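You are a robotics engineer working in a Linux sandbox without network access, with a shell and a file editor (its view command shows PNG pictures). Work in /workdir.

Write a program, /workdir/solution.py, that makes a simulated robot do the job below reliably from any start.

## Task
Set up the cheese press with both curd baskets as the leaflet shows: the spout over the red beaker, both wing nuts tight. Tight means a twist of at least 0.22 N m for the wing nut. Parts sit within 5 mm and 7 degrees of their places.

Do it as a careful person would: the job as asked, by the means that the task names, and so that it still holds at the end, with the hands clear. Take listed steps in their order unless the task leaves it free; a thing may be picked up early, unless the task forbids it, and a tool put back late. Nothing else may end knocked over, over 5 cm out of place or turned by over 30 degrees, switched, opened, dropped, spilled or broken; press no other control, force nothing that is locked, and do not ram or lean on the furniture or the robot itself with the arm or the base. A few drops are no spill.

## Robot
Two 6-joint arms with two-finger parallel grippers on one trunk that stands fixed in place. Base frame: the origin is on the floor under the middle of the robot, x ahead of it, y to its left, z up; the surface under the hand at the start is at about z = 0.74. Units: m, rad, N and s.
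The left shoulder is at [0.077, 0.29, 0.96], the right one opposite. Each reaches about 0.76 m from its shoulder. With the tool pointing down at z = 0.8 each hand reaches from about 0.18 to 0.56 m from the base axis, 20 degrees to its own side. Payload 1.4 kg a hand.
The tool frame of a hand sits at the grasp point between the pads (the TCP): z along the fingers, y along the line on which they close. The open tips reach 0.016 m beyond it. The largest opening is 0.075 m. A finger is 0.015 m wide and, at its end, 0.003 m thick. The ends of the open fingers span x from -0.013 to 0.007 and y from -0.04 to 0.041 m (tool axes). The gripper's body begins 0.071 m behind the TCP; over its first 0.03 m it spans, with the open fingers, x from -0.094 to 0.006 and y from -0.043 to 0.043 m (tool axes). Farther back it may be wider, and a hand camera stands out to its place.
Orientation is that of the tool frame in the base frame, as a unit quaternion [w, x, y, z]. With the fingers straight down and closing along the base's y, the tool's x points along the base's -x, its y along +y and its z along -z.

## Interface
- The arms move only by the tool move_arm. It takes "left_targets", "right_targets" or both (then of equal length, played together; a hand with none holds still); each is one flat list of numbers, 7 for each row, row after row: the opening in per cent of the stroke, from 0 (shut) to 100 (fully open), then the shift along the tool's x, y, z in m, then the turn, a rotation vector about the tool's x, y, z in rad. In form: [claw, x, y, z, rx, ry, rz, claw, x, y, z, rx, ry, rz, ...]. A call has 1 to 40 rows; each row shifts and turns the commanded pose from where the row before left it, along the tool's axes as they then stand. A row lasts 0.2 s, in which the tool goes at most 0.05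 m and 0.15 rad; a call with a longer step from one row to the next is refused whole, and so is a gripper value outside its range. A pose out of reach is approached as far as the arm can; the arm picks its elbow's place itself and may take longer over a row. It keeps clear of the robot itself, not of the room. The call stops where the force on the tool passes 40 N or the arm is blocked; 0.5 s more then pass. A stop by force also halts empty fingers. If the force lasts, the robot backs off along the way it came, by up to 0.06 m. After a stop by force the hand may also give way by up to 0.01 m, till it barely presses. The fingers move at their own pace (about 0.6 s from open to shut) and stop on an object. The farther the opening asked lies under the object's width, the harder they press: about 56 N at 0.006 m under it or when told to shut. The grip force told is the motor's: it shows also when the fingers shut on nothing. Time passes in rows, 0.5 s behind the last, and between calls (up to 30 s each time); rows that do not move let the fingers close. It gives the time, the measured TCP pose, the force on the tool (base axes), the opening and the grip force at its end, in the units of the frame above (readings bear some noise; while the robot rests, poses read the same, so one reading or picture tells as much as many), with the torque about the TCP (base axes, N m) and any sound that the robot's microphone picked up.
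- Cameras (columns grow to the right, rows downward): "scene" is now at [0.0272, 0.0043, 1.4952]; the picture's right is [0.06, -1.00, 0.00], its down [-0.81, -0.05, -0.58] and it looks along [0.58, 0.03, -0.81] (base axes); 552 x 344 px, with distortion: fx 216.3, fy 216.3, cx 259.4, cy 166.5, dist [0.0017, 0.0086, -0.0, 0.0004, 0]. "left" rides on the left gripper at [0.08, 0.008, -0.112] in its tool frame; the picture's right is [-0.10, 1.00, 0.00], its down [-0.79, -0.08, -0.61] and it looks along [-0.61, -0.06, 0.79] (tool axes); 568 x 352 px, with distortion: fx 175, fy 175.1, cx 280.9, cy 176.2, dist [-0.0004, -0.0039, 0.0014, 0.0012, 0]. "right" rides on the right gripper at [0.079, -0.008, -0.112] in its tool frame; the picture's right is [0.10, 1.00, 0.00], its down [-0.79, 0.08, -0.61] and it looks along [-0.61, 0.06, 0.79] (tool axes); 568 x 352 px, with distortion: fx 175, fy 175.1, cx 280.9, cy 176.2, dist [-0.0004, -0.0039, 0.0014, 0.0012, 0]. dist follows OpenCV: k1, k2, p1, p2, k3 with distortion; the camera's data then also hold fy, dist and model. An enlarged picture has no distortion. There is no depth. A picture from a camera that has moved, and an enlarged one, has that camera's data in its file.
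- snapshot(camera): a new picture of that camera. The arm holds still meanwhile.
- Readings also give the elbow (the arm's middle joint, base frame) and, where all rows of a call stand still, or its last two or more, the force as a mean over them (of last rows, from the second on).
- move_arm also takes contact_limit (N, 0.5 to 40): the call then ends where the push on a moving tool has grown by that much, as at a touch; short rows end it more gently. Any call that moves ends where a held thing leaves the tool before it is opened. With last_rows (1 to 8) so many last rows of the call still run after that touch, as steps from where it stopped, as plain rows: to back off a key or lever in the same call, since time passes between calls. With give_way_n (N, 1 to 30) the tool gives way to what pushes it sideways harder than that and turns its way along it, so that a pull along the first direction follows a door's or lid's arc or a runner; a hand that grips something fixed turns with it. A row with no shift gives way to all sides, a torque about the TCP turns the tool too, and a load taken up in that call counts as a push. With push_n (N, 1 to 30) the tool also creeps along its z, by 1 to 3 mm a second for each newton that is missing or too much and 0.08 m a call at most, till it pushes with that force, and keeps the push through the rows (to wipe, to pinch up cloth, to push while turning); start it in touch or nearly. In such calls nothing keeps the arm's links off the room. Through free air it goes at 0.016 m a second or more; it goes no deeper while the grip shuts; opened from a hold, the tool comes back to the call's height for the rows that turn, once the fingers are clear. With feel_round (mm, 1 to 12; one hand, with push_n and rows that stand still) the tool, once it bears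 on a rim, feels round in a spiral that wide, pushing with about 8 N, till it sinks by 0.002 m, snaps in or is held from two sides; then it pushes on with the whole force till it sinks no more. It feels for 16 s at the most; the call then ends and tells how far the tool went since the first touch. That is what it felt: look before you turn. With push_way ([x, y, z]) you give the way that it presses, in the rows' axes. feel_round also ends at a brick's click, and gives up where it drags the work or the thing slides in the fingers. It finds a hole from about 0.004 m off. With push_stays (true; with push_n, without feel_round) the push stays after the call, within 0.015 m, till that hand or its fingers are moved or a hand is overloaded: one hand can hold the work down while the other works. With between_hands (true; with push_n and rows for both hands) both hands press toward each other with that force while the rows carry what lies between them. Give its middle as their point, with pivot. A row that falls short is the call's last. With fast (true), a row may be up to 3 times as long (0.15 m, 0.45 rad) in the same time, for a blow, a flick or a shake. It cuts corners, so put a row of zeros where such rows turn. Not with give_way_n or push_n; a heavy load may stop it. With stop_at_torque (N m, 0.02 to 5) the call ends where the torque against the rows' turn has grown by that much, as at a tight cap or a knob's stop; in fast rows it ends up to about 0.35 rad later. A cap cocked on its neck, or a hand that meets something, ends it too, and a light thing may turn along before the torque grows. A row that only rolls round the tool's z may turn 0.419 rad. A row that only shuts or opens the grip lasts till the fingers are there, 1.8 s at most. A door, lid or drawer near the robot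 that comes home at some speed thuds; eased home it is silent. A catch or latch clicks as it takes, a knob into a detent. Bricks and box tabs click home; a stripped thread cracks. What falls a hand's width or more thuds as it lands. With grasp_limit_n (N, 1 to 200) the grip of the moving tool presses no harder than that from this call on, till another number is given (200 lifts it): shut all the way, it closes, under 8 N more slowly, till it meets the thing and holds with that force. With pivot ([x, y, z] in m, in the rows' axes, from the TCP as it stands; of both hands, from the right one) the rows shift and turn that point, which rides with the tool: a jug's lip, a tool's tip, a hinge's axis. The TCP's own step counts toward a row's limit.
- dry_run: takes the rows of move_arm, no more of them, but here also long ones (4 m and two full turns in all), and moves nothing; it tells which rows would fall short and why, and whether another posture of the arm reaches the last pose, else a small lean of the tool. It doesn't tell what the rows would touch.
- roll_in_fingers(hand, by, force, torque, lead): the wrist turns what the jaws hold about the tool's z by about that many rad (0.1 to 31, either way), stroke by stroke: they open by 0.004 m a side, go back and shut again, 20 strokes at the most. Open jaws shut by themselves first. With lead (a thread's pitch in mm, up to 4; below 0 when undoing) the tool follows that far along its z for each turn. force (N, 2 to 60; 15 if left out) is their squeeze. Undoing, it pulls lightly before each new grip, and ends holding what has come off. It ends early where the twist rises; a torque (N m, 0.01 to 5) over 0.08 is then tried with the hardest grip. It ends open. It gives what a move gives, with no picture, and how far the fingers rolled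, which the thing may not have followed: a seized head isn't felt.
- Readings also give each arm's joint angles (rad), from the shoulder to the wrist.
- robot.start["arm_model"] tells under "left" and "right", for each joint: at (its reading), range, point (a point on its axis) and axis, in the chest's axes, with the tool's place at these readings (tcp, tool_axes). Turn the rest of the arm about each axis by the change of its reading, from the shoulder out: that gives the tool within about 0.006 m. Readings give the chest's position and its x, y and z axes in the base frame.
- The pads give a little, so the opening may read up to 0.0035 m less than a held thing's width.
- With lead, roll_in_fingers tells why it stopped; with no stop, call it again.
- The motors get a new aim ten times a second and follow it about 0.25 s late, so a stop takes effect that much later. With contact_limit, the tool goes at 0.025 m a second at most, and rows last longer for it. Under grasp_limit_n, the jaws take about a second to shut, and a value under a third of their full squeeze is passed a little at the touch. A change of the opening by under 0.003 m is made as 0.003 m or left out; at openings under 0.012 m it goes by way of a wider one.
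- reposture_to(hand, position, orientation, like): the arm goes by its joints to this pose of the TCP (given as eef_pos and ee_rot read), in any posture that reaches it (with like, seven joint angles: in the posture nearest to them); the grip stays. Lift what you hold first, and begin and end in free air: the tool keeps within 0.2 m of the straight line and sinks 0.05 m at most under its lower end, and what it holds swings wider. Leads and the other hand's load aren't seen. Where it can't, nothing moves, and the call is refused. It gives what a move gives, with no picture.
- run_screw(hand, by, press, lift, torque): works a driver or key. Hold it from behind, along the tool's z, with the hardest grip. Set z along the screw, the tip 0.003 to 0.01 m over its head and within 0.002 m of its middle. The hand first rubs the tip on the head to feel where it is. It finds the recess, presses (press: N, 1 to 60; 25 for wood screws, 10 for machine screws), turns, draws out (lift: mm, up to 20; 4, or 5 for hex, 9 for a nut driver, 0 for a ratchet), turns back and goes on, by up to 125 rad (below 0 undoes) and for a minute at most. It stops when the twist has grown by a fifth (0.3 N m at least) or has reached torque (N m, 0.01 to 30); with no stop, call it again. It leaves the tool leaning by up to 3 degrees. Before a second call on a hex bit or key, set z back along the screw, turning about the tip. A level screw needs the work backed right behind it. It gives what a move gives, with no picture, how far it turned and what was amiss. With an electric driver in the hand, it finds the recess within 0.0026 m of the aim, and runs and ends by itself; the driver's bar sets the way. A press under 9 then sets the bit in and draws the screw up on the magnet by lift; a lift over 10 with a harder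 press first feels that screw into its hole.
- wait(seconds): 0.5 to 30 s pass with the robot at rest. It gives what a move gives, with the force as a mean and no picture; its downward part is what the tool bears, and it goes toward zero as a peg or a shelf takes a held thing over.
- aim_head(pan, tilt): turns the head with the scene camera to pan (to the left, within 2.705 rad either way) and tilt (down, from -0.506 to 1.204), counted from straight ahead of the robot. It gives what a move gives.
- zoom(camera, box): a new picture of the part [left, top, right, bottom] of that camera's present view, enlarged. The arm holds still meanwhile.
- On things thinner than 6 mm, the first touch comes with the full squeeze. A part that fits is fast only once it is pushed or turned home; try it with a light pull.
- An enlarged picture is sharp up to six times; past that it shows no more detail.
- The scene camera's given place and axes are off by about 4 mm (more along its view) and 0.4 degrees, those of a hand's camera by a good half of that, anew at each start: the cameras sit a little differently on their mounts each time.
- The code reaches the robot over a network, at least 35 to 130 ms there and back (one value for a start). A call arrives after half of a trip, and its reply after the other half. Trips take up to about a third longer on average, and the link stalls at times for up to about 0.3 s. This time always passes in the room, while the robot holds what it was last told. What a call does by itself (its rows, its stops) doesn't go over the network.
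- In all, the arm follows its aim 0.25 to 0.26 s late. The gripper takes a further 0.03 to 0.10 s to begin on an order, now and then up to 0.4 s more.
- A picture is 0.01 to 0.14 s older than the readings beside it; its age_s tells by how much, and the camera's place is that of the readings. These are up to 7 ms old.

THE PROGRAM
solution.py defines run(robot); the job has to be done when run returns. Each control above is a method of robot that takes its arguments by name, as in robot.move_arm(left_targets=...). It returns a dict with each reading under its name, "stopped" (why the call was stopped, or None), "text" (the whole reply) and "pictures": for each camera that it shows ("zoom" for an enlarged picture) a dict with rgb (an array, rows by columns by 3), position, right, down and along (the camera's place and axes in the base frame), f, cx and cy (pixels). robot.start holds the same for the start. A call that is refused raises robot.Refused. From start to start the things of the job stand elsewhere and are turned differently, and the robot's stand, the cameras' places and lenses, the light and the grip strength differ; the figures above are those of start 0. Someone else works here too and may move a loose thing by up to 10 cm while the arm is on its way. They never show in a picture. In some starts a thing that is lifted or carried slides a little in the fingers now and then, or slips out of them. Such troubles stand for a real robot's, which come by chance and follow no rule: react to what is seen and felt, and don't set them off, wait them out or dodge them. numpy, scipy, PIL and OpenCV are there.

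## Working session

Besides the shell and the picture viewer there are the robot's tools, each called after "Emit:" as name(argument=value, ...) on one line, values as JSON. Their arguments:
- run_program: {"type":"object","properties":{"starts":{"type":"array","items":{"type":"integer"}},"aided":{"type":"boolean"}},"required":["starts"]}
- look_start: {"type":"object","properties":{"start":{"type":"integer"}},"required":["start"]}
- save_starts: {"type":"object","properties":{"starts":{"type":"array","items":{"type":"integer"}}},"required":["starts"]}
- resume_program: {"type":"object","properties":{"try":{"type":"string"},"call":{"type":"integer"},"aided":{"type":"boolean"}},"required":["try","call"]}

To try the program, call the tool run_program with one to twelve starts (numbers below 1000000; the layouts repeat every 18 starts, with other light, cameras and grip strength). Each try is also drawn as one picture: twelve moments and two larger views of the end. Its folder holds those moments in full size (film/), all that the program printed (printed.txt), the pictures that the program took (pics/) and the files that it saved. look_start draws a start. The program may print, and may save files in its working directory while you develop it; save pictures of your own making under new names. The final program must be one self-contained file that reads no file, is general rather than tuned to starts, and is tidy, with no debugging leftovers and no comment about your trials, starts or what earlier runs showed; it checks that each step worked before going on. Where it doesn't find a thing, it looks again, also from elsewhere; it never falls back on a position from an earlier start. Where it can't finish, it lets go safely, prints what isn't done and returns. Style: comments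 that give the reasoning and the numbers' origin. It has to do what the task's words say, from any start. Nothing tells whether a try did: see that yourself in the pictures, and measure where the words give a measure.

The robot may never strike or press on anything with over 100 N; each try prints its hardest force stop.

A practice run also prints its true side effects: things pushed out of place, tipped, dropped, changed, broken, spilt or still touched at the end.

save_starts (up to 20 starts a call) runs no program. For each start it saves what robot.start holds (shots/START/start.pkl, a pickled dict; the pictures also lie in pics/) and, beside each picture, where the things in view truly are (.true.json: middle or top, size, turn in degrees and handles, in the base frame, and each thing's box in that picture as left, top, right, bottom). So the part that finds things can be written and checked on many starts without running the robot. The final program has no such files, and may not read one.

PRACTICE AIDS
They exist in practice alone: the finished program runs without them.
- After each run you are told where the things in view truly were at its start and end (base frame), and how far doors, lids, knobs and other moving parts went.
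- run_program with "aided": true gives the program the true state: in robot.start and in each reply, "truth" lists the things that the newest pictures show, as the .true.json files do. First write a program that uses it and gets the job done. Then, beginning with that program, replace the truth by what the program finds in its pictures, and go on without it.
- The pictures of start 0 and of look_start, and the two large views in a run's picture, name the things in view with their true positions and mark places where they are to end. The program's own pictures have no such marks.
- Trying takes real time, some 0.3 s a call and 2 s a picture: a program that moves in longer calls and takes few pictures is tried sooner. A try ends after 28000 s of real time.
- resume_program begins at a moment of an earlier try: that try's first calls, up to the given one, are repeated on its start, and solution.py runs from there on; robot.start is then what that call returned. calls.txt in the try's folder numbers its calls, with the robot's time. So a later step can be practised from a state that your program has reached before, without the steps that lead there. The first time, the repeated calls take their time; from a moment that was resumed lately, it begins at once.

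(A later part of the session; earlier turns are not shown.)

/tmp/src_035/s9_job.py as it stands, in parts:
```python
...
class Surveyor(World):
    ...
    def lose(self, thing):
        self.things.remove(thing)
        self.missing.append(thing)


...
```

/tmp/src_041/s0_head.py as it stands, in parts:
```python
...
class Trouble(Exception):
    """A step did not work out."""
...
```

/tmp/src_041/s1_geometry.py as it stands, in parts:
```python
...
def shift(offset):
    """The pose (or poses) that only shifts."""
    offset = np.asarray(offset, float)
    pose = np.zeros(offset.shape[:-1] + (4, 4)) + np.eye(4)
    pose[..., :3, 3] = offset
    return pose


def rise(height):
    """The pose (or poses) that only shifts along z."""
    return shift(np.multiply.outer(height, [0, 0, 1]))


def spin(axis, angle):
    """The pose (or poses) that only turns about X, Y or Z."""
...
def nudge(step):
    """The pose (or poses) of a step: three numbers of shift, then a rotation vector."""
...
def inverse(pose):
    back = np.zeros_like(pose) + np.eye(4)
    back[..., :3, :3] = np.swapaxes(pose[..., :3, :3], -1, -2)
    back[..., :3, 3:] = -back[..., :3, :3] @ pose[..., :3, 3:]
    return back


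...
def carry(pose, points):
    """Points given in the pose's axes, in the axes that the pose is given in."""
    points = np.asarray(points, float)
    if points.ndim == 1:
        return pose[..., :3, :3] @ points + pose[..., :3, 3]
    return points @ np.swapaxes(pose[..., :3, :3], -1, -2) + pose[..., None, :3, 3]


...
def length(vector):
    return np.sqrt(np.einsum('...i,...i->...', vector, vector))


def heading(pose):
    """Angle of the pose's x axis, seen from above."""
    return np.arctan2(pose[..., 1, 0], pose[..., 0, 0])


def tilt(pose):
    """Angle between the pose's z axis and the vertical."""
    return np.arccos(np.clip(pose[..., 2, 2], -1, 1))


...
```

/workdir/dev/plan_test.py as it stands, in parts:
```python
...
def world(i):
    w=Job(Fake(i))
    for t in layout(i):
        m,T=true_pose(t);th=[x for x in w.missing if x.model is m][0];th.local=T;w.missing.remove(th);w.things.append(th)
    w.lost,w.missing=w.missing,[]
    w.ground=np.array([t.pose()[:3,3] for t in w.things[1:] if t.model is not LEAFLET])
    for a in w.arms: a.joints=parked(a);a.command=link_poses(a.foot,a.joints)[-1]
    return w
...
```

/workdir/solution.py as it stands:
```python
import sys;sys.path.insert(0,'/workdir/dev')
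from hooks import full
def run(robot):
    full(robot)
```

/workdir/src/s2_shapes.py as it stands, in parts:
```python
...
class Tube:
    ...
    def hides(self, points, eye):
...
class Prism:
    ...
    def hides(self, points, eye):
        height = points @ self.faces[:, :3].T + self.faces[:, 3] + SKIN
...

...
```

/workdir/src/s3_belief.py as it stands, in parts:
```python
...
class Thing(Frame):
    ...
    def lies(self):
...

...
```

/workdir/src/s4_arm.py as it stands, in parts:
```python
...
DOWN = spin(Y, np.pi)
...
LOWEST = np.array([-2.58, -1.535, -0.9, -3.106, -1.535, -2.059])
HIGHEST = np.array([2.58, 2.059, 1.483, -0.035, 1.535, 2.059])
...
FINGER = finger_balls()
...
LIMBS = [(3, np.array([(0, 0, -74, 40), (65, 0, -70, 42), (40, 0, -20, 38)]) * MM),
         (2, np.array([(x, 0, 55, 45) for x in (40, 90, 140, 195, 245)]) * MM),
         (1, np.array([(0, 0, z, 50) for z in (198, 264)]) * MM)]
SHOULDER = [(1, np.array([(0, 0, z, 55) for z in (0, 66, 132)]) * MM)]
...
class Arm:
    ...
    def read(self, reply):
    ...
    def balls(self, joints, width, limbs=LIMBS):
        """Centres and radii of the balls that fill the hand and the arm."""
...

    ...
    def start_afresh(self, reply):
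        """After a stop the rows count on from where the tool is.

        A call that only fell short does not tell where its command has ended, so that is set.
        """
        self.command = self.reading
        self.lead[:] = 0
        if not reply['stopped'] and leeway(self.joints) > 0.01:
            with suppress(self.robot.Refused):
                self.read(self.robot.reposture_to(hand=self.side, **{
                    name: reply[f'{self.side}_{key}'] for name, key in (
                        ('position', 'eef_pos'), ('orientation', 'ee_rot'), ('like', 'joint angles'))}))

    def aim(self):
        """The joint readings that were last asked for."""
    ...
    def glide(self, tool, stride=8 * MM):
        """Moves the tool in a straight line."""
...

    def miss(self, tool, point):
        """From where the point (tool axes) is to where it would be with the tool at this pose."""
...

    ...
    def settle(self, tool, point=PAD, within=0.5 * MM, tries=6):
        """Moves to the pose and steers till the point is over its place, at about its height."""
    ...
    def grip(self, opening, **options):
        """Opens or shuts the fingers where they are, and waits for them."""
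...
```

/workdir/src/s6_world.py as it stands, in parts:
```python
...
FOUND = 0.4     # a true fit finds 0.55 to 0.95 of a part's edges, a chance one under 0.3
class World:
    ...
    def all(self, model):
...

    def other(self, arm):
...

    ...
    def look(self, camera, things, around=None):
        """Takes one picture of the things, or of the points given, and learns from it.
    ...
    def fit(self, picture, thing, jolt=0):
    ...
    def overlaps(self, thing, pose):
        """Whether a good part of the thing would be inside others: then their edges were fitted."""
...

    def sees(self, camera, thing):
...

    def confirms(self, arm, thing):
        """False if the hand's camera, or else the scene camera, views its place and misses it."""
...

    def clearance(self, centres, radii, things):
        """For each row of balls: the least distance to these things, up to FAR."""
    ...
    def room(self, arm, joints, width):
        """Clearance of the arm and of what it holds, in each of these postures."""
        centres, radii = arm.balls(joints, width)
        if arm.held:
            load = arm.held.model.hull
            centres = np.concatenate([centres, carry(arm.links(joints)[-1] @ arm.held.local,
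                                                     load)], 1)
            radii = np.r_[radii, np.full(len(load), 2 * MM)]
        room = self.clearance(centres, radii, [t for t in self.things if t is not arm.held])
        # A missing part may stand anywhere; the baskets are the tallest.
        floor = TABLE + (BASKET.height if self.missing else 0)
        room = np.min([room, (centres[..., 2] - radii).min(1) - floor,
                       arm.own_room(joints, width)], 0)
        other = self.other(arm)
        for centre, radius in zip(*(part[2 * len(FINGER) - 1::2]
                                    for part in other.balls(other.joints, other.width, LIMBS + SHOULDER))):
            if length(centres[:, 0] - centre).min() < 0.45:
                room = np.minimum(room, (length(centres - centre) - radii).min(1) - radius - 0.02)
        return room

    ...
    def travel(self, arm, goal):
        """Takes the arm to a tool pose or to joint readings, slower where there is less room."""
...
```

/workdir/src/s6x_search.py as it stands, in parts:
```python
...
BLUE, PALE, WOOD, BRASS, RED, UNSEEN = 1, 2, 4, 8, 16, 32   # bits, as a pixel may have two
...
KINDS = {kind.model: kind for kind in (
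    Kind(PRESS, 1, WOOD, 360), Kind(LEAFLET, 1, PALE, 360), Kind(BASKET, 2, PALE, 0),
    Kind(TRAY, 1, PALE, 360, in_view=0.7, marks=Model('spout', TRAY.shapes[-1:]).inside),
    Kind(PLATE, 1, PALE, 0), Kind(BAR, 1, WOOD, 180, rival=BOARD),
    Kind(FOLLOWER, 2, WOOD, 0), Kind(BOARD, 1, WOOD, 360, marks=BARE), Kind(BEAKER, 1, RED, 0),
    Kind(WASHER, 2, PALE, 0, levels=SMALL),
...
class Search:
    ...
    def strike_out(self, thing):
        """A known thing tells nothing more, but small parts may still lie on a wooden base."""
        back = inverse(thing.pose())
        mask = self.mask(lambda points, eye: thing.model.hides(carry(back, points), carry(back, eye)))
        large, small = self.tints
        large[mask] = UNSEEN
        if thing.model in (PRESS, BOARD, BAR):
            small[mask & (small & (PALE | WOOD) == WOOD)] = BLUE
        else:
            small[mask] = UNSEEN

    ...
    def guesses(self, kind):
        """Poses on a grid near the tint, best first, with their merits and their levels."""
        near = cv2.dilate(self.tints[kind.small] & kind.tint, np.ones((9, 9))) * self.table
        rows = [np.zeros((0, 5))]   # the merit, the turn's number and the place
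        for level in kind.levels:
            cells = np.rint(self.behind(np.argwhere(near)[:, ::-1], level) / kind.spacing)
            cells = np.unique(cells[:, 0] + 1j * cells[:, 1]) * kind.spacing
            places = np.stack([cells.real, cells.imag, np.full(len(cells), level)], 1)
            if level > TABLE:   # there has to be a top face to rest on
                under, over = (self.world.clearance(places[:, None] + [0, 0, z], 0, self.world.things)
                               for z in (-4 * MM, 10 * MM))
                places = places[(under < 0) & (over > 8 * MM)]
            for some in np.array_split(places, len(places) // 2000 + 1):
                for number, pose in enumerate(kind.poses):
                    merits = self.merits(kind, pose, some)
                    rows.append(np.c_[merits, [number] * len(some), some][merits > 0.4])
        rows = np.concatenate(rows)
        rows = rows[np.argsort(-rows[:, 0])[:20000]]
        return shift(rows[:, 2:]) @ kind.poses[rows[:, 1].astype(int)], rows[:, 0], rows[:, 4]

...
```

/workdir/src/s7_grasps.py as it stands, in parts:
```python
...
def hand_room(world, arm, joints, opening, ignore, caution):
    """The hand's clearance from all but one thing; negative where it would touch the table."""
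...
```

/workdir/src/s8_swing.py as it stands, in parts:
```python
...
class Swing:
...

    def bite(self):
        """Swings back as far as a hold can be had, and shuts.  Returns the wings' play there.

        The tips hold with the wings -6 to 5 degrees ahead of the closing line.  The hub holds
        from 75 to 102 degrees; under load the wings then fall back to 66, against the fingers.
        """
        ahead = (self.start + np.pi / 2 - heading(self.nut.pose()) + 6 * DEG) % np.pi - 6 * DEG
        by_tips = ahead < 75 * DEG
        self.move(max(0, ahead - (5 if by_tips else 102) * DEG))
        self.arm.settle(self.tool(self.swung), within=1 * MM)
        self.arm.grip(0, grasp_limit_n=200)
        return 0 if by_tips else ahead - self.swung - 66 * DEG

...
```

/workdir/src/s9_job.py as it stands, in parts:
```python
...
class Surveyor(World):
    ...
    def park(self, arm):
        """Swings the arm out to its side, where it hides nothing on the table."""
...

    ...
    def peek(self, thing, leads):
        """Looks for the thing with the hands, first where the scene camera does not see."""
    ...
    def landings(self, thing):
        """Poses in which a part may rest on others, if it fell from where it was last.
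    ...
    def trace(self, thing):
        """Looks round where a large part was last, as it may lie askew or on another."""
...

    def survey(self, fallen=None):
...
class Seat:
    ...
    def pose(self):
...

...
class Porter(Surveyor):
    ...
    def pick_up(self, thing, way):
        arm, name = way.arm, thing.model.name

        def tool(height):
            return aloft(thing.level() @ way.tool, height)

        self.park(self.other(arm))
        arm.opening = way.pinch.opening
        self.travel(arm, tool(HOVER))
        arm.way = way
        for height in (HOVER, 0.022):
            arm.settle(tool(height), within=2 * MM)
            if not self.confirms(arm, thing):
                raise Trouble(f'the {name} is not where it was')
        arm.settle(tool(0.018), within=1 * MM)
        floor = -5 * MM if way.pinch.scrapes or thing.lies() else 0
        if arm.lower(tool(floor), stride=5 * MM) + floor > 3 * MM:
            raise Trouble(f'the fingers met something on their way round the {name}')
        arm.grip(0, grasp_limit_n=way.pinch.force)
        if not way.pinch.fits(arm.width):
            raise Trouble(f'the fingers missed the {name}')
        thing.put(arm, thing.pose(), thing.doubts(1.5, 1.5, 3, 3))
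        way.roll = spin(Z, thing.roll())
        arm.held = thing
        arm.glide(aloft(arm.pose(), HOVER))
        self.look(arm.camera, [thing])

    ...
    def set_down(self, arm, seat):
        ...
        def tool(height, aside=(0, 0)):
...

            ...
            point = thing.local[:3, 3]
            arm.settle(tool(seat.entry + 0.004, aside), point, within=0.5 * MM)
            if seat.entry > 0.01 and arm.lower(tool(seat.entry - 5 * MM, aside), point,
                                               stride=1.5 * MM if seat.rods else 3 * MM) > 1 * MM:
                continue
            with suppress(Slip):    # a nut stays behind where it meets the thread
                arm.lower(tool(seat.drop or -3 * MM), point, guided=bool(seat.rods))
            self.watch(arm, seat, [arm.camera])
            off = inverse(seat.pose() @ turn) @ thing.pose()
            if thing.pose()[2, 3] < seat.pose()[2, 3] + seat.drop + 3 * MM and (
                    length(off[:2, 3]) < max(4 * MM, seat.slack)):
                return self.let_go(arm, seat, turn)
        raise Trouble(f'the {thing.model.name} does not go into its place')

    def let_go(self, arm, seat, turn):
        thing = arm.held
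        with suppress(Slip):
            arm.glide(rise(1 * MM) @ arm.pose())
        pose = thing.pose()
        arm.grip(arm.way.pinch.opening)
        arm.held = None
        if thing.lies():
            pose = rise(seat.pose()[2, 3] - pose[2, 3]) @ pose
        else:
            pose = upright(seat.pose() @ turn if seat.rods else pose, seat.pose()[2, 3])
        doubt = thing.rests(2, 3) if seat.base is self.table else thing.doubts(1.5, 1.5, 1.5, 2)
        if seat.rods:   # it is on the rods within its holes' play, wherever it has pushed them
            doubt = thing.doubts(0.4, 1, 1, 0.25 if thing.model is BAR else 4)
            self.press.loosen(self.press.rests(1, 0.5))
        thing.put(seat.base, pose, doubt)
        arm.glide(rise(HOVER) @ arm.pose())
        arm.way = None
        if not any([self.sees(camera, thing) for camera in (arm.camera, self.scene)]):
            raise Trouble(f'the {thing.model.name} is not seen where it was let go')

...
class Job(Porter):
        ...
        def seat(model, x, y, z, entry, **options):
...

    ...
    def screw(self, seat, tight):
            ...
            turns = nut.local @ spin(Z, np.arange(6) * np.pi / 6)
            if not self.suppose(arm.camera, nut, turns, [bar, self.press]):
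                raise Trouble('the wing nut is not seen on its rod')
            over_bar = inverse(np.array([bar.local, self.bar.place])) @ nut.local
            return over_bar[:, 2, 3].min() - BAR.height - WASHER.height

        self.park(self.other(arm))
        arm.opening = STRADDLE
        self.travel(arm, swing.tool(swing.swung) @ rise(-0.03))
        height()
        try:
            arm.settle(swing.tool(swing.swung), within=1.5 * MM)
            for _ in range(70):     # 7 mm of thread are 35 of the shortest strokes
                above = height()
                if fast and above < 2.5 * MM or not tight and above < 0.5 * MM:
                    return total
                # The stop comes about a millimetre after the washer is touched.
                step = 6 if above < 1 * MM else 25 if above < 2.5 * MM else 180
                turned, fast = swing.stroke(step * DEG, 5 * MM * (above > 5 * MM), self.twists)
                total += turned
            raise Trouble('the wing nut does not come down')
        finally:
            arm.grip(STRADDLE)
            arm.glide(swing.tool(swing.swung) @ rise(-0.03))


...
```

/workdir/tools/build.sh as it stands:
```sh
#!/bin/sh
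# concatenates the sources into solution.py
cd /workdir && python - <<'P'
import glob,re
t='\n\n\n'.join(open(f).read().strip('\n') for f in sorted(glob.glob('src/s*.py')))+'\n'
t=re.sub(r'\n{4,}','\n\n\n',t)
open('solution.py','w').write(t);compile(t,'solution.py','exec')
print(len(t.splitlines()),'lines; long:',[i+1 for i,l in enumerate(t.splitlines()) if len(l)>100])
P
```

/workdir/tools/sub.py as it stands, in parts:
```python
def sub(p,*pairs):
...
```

```bash
cd /workdir; python - <<'P'
import sys;sys.path.insert(0,'tools')
from sub import *
sub('s8_swing.py',
("""        self.arm.settle(self.tool(self.swung), within=1 * MM)
        self.arm.grip(0, grasp_limit_n=200)
""","""        self.enter()
        self.arm.grip(0, grasp_limit_n=200)
        if self.arm.width < 1.5 * MM:
            raise Trouble('the fingers missed the wing nut on its rod')
"""),
("""    def bite(self):
""","""    def enter(self):
        \"\"\"Centres the open fingers round the nut; they clear its wings by 7 mm.\"\"\"
        self.arm.settle(self.tool(self.swung), within=1 * MM)
        if length(self.arm.miss(self.tool(self.swung), PAD)) > 7 * MM:
            raise Trouble('a finger is caught on the wing nut')

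    def clear(self):
        \"\"\"The tool's pose when it is drawn back from the nut.\"\"\"
        return self.tool(self.swung) @ rise(-0.03)

    def bite(self):
"""))
sub('s9_job.py',
("""        self.travel(arm, swing.tool(swing.swung) @ rise(-0.03))
        height()
        try:
            arm.settle(swing.tool(swing.swung), within=1.5 * MM)
""","""        self.travel(arm, swing.clear())
        height()
        arm.settle(swing.clear(), within=1.5 * MM)
        try:
            swing.enter()
"""),
("arm.glide(swing.tool(swing.swung) @ rise(-0.03))","arm.glide(swing.clear())"),
("""        self.travel(arm, tool(HOVER))
        arm.way = way
        for height in (HOVER, 0.022):
            arm.settle(tool(height), within=2 * MM)
            if not self.confirms(arm, thing):
""","""        self.travel(arm, tool(HOVER))
        arm.way, lean = way, tilt(tool(0))
        for height in (HOVER, 0.022):
            arm.settle(tool(height), within=2 * MM)
            # If the part proves to be tilted, the grasp would tilt the hand with it.
            if not self.confirms(arm, thing) or abs(tilt(tool(0)) - lean) > 8 * DEG:
"""),
("""            if thing.pose()[2, 3] < seat.pose()[2, 3] + seat.drop + 3 * MM and (
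                    length(off[:2, 3]) < max(4 * MM, seat.slack)):
""","""            # A part that is to slide the last bit only has to be well on its rod.
            left = seat.entry - 4 * MM if seat.drop else 3 * MM
            if off[2, 3] < left and length(off[:2, 3]) < max(4 * MM, seat.slack):
"""),
("off = inverse(seat.pose() @ turn) @ thing.pose()\n            # A","off = inverse(seat.pose()) @ thing.pose()\n            # A"),
("""        if not any([self.sees(camera, thing) for camera in (arm.camera, self.scene)]):
""","""        if thing.lies():    # it may have rolled or tipped over, so it is searched for anew
            self.park(arm)
            self.lose(thing)
            self.survey()
        elif not any([self.sees(camera, thing) for camera in (arm.camera, self.scene)]):
"""))
P
tools/build.sh; awk 'length>100 {print FILENAME": "FNR": "$0}' src/*.py
```

```text
2400 lines; long: [519, 673, 694, 823, 1119, 1169, 1297, 1329, 1369, 1544, 1870, 1871, 1873, 1878, 1897, 2068, 2079, 2313, 2340]
src/s4_arm.py: 86:                 + [(x, 0, -128, 9) for x in (0, 20, 40, 60)] + [(89, y, -124, 17) for y in (-7, 7)]) * MM
src/s4_arm.py: 240:                         ('position', 'eef_pos'), ('orientation', 'ee_rot'), ('like', 'joint angles'))}))
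src/s4_arm.py: 261:         if np.any(joints < LOWEST - [0, 0, 0.25, 0, 0, 0] - 0.02) or np.any(joints > HIGHEST + 0.02):
src/s5_vision.py: 61:             cv2.warpAffine(tile.rgb, np.column_stack([np.eye(2) * scale, centre - tile.centre * scale]),
src/s6_world.py: 140:             possible = fit and fit.share > share and not self.overlaps(thing, camera.pose() @ fit.pose)
src/s6_world.py: 190:                                     for part in other.balls(other.joints, other.width, LIMBS + SHOULDER))):
src/s6x_search.py: 61:         tints = np.array([np.uint8(names)[length(row[:, None] - palette).argmin(1)] for row in tints])
src/s6x_search.py: 93:         mask = self.mask(lambda points, eye: thing.model.hides(carry(back, points), carry(back, eye)))
src/s6x_search.py: 133:                 under, over = (self.world.clearance(places[:, None] + [0, 0, z], 0, self.world.things)
src/s7_grasps.py: 106:         room[fit] = np.minimum(room[fit], hand_room(world, arm, level[fit], opening, ignore, caution))
src/s9_job.py: 143:         floor = last[:3, 3] * [1, 1, 0] + np.stack(np.meshgrid(across, across, 0, indexing='ij'), -1)
src/s9_job.py: 144:         tops = np.max([level * (self.clearance(floor + [0, 0, level], 0, self.things[1:]) < cell / 2)
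src/s9_job.py: 146:         tilts = np.array([(0, 0, 0, a, b, 0) for a, b in product(range(-28, 29, 4), repeat=2)]) * DEG
src/s9_job.py: 151:                 i, j = np.moveaxis(np.rint((points[..., :2] + place) / cell).astype(int) + 50, -1, 0)
src/s9_job.py: 170:             if thing and not (thing is fallen and not KINDS[thing.model].small and self.trace(thing)):
src/s9_job.py: 341:         seen = np.array([[(score or 0) > FOUND for score in self.look(camera, [thing] + guides, view)]
src/s9_job.py: 352:             return shift([*aside, height]) @ seat.pose() @ turn @ arm.way.roll @ inverse(thing.local)
src/s9_job.py: 586:                  @ spin(Y, np.array([-60, -67, -74]) * DEG) @ DOWN @ rise(-5 * MM)).reshape(-1, 4, 4)
src/s9_job.py: 613:         poses = moved @ self.press.pose() @ rod @ spin(Z, np.arange(-12, 13, 4) * DEG) @ inverse(rod)
```

```bash
cd /workdir; python - <<'P'
import sys;sys.path.insert(0,'tools')
from sub import *
sub('s4_arm.py',
("""                + [(x, 0, -128, 9) for x in (0, 20, 40, 60)] + [(89, y, -124, 17) for y in (-7, 7)]) * MM
""","""                + [(x, 0, -128, 9) for x in (0, 20, 40, 60)]
                + [(89, y, -124, 17) for y in (-7, 7)]) * MM
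"""),
("""                self.read(self.robot.reposture_to(hand=self.side, **{
                    name: reply[f'{self.side}_{key}'] for name, key in (
                        ('position', 'eef_pos'), ('orientation', 'ee_rot'), ('like', 'joint angles'))}))
""","""                self.read(self.robot.reposture_to(hand=self.side,
                                                  position=reply[self.side + '_eef_pos'],
                                                  orientation=reply[self.side + '_ee_rot'],
                                                  like=reply[self.side + '_joint angles']))
"""),
("""        if np.any(joints < LOWEST - [0, 0, 0.25, 0, 0, 0] - 0.02) or np.any(joints > HIGHEST + 0.02):
""","""        lowest = LOWEST - [0, 0, 0.25, 0, 0, 0]     # the elbow itself can go straighter
        if np.any(joints < lowest - 0.02) or np.any(joints > HIGHEST + 0.02):
"""))
sub('s5_vision.py',
("""            cv2.warpAffine(tile.rgb, np.column_stack([np.eye(2) * scale, centre - tile.centre * scale]),
                           rgb.shape[1::-1], rgb, borderMode=cv2.BORDER_TRANSPARENT)
""","""            warp = np.column_stack([np.eye(2) * scale, centre - tile.centre * scale])
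            cv2.warpAffine(tile.rgb, warp, rgb.shape[1::-1], rgb, borderMode=cv2.BORDER_TRANSPARENT)
"""))
sub('s6_world.py',
("""            possible = fit and fit.share > share and not self.overlaps(thing, camera.pose() @ fit.pose)
""","""            possible = (fit and fit.share > share
                        and not self.overlaps(thing, camera.pose() @ fit.pose))
"""),
("""        for centre, radius in zip(*(part[2 * len(FINGER) - 1::2]
                                    for part in other.balls(other.joints, other.width, LIMBS + SHOULDER))):
""","""        balls = other.balls(other.joints, other.width, LIMBS + SHOULDER)
        for centre, radius in zip(*(part[2 * len(FINGER) - 1::2] for part in balls)):
"""))
sub('s6x_search.py',
("""        tints = np.array([np.uint8(names)[length(row[:, None] - palette).argmin(1)] for row in tints])
""","""        tints = np.uint8(names)[np.array([length(row[:, None] - palette).argmin(1)
                                          for row in tints])]
"""),
("""        back = inverse(thing.pose())
        mask = self.mask(lambda points, eye: thing.model.hides(carry(back, points), carry(back, eye)))
        large, small = self.tints
        large[mask] = UNSEEN
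        if thing.model in (PRESS, BOARD, BAR):
""","""        back, model = inverse(thing.pose()), thing.model
        mask = self.mask(lambda points, eye: model.hides(carry(back, points), carry(back, eye)))
        large, small = self.tints
        large[mask] = UNSEEN
        if model in (PRESS, BOARD, BAR):
"""),
("""                under, over = (self.world.clearance(places[:, None] + [0, 0, z], 0, self.world.things)
                               for z in (-4 * MM, 10 * MM))
""","""                under, over = (world.clearance(places[:, None] + [0, 0, z], 0, world.things)
                               for z in (-4 * MM, 10 * MM))
"""),
("""        near = cv2.dilate(self.tints[kind.small] & kind.tint, np.ones((9, 9))) * self.table
""","""        world = self.world
        near = cv2.dilate(self.tints[kind.small] & kind.tint, np.ones((9, 9))) * self.table
"""))
sub('s7_grasps.py',
("""        room[fit] = np.minimum(room[fit], hand_room(world, arm, level[fit], opening, ignore, caution))
""","""        room[fit] = np.minimum(room[fit],
                               hand_room(world, arm, level[fit], opening, ignore, caution))
"""))
sub('s9_job.py',
("""        floor = last[:3, 3] * [1, 1, 0] + np.stack(np.meshgrid(across, across, 0, indexing='ij'), -1)
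        tops = np.max([level * (self.clearance(floor + [0, 0, level], 0, self.things[1:]) < cell / 2)
                       for level in levels], 0).clip(TABLE)
        tilts = np.array([(0, 0, 0, a, b, 0) for a, b in product(range(-28, 29, 4), repeat=2)]) * DEG
        turns = nudge(tilts) @ spin(Z, heading(last))
""","""        grid = np.stack(np.meshgrid(across, across, 0, indexing='ij'), -1) + [*last[:2, 3], 0]
        tops = np.max([level * (self.clearance(grid + [0, 0, level], 0, self.things[1:]) < cell / 2)
                       for level in levels], 0).clip(TABLE)
        tilts = [(0, 0, 0, a, b, 0) for a, b in product(np.arange(-28, 29, 4) * DEG, repeat=2)]
        turns = nudge(tilts) @ spin(Z, heading(last))
"""),
("""                i, j = np.moveaxis(np.rint((points[..., :2] + place) / cell).astype(int) + 50, -1, 0)
                heights = (tops[i, j] - points[..., 2]).max(1)
""","""                cells = np.rint((points[..., :2] + place) / cell).astype(int) + 50
                heights = (tops[cells[..., 0], cells[..., 1]] - points[..., 2]).max(1)
"""),
("""            if thing and not (thing is fallen and not KINDS[thing.model].small and self.trace(thing)):
                self.peek(thing, leads)
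""","""            traceable = thing and thing is fallen and not KINDS[thing.model].small
            if thing and not (traceable and self.trace(thing)):
                self.peek(thing, leads)
"""),
("""        seen = np.array([[(score or 0) > FOUND for score in self.look(camera, [thing] + guides, view)]
                         for camera in cameras for view in views]).any(0)
""","""        scores = [self.look(camera, [thing] + guides, view) for camera in cameras for view in views]
        seen = np.any([[(score or 0) > FOUND for score in row] for row in scores], 0)
"""),
("""            return shift([*aside, height]) @ seat.pose() @ turn @ arm.way.roll @ inverse(thing.local)
""","""            grasp = arm.way.roll @ inverse(thing.local)
            return shift([*aside, height]) @ seat.pose() @ turn @ grasp
"""),
("""                 @ spin(Y, np.array([-60, -67, -74]) * DEG) @ DOWN @ rise(-5 * MM)).reshape(-1, 4, 4)
""","""                 @ spin(Y, np.array([-60, -67, -74]) * DEG) @ DOWN @ rise(-5 * MM))
        tools = tools.reshape(-1, 4, 4)
"""),
("""        poses = moved @ self.press.pose() @ rod @ spin(Z, np.arange(-12, 13, 4) * DEG) @ inverse(rod)
""","""        turns = rod @ spin(Z, np.arange(-12, 13, 4) * DEG) @ inverse(rod)
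        poses = moved @ self.press.pose() @ turns
"""))
P
tools/build.sh; python -m pyflakes solution.py 2>&1 | head; tools/both.sh dev/t48.py "043_start73:2" "041_start60:0"; python - <<'P'
import sys;sys.path.insert(0,'/workdir/dev')
from plan_test import *
w=world(3);th=w.all(PLATE)[0];w.lose(th);th.local=shift(w.all(BOARD)[0].pose()[:3,3]+[0.03,0,.1]);t0=time.time();P=w.landings(th);print(len(P),time.time()-t0,np.degrees(tilt(P)).round(),((P[:,2,3]-TABLE)*1e3).round())
P
```

```text
2411 lines; long: []
python3.13: No module named pyflakes
043_start73:2 | ['wing'] | ok 1.67/0.70 [ 0.51 -0.26  0.75] 1s | ok 1.70/0.76 [ 0.41 -0.19  0.74] 1s | MISS0  0s
041_start60:0 | ['wing'] | ok 1.67/0.73 [ 0.55 -0.32  0.75] 1s | ok 1.63/0.67 [0.29 0.05 0.75] 1s | MISS7 0.91/0.40 [0.22 0.66 0.74] 2s
57 0.29425525665283203 [16.  0.  4. 13. 12.  4.  4.  0. 12. 12. 18. 12. 16.  0.  0. 14.  4. 17. 18. 11. 20. 16. 14. 12.  6.  0.  6. 20.  8. 16. 16.  8.  6.  9.  4.  4. 16.  0. 20. 12.  9.  0.  6.  4.  6. 20. 16. 12.  8.
  6. 20. 17. 18.  9. 20. 18. 14.] [ 8. 10. 11.  6.  9. 11. 10. 11. 11.  5. 13. 14. 14. 11. 11. 13. 11. 11. 13. 14. 12.  8.  7.  5. 17. 11. 16. 12. 12. 11.  8.  4.  3. 17. 14. 17. 18. 18. 13.  5.  4.  1. 17. 16. 14. 14. 11.  5.  4.
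 16. 14. 11. 10.  5. 12. 13. 10.]
```

```bash
cd /workdir; tools/build.sh; mkdir -p keep; cp solution.py keep/sol_045.py
```

```text
2411 lines; long: []
```

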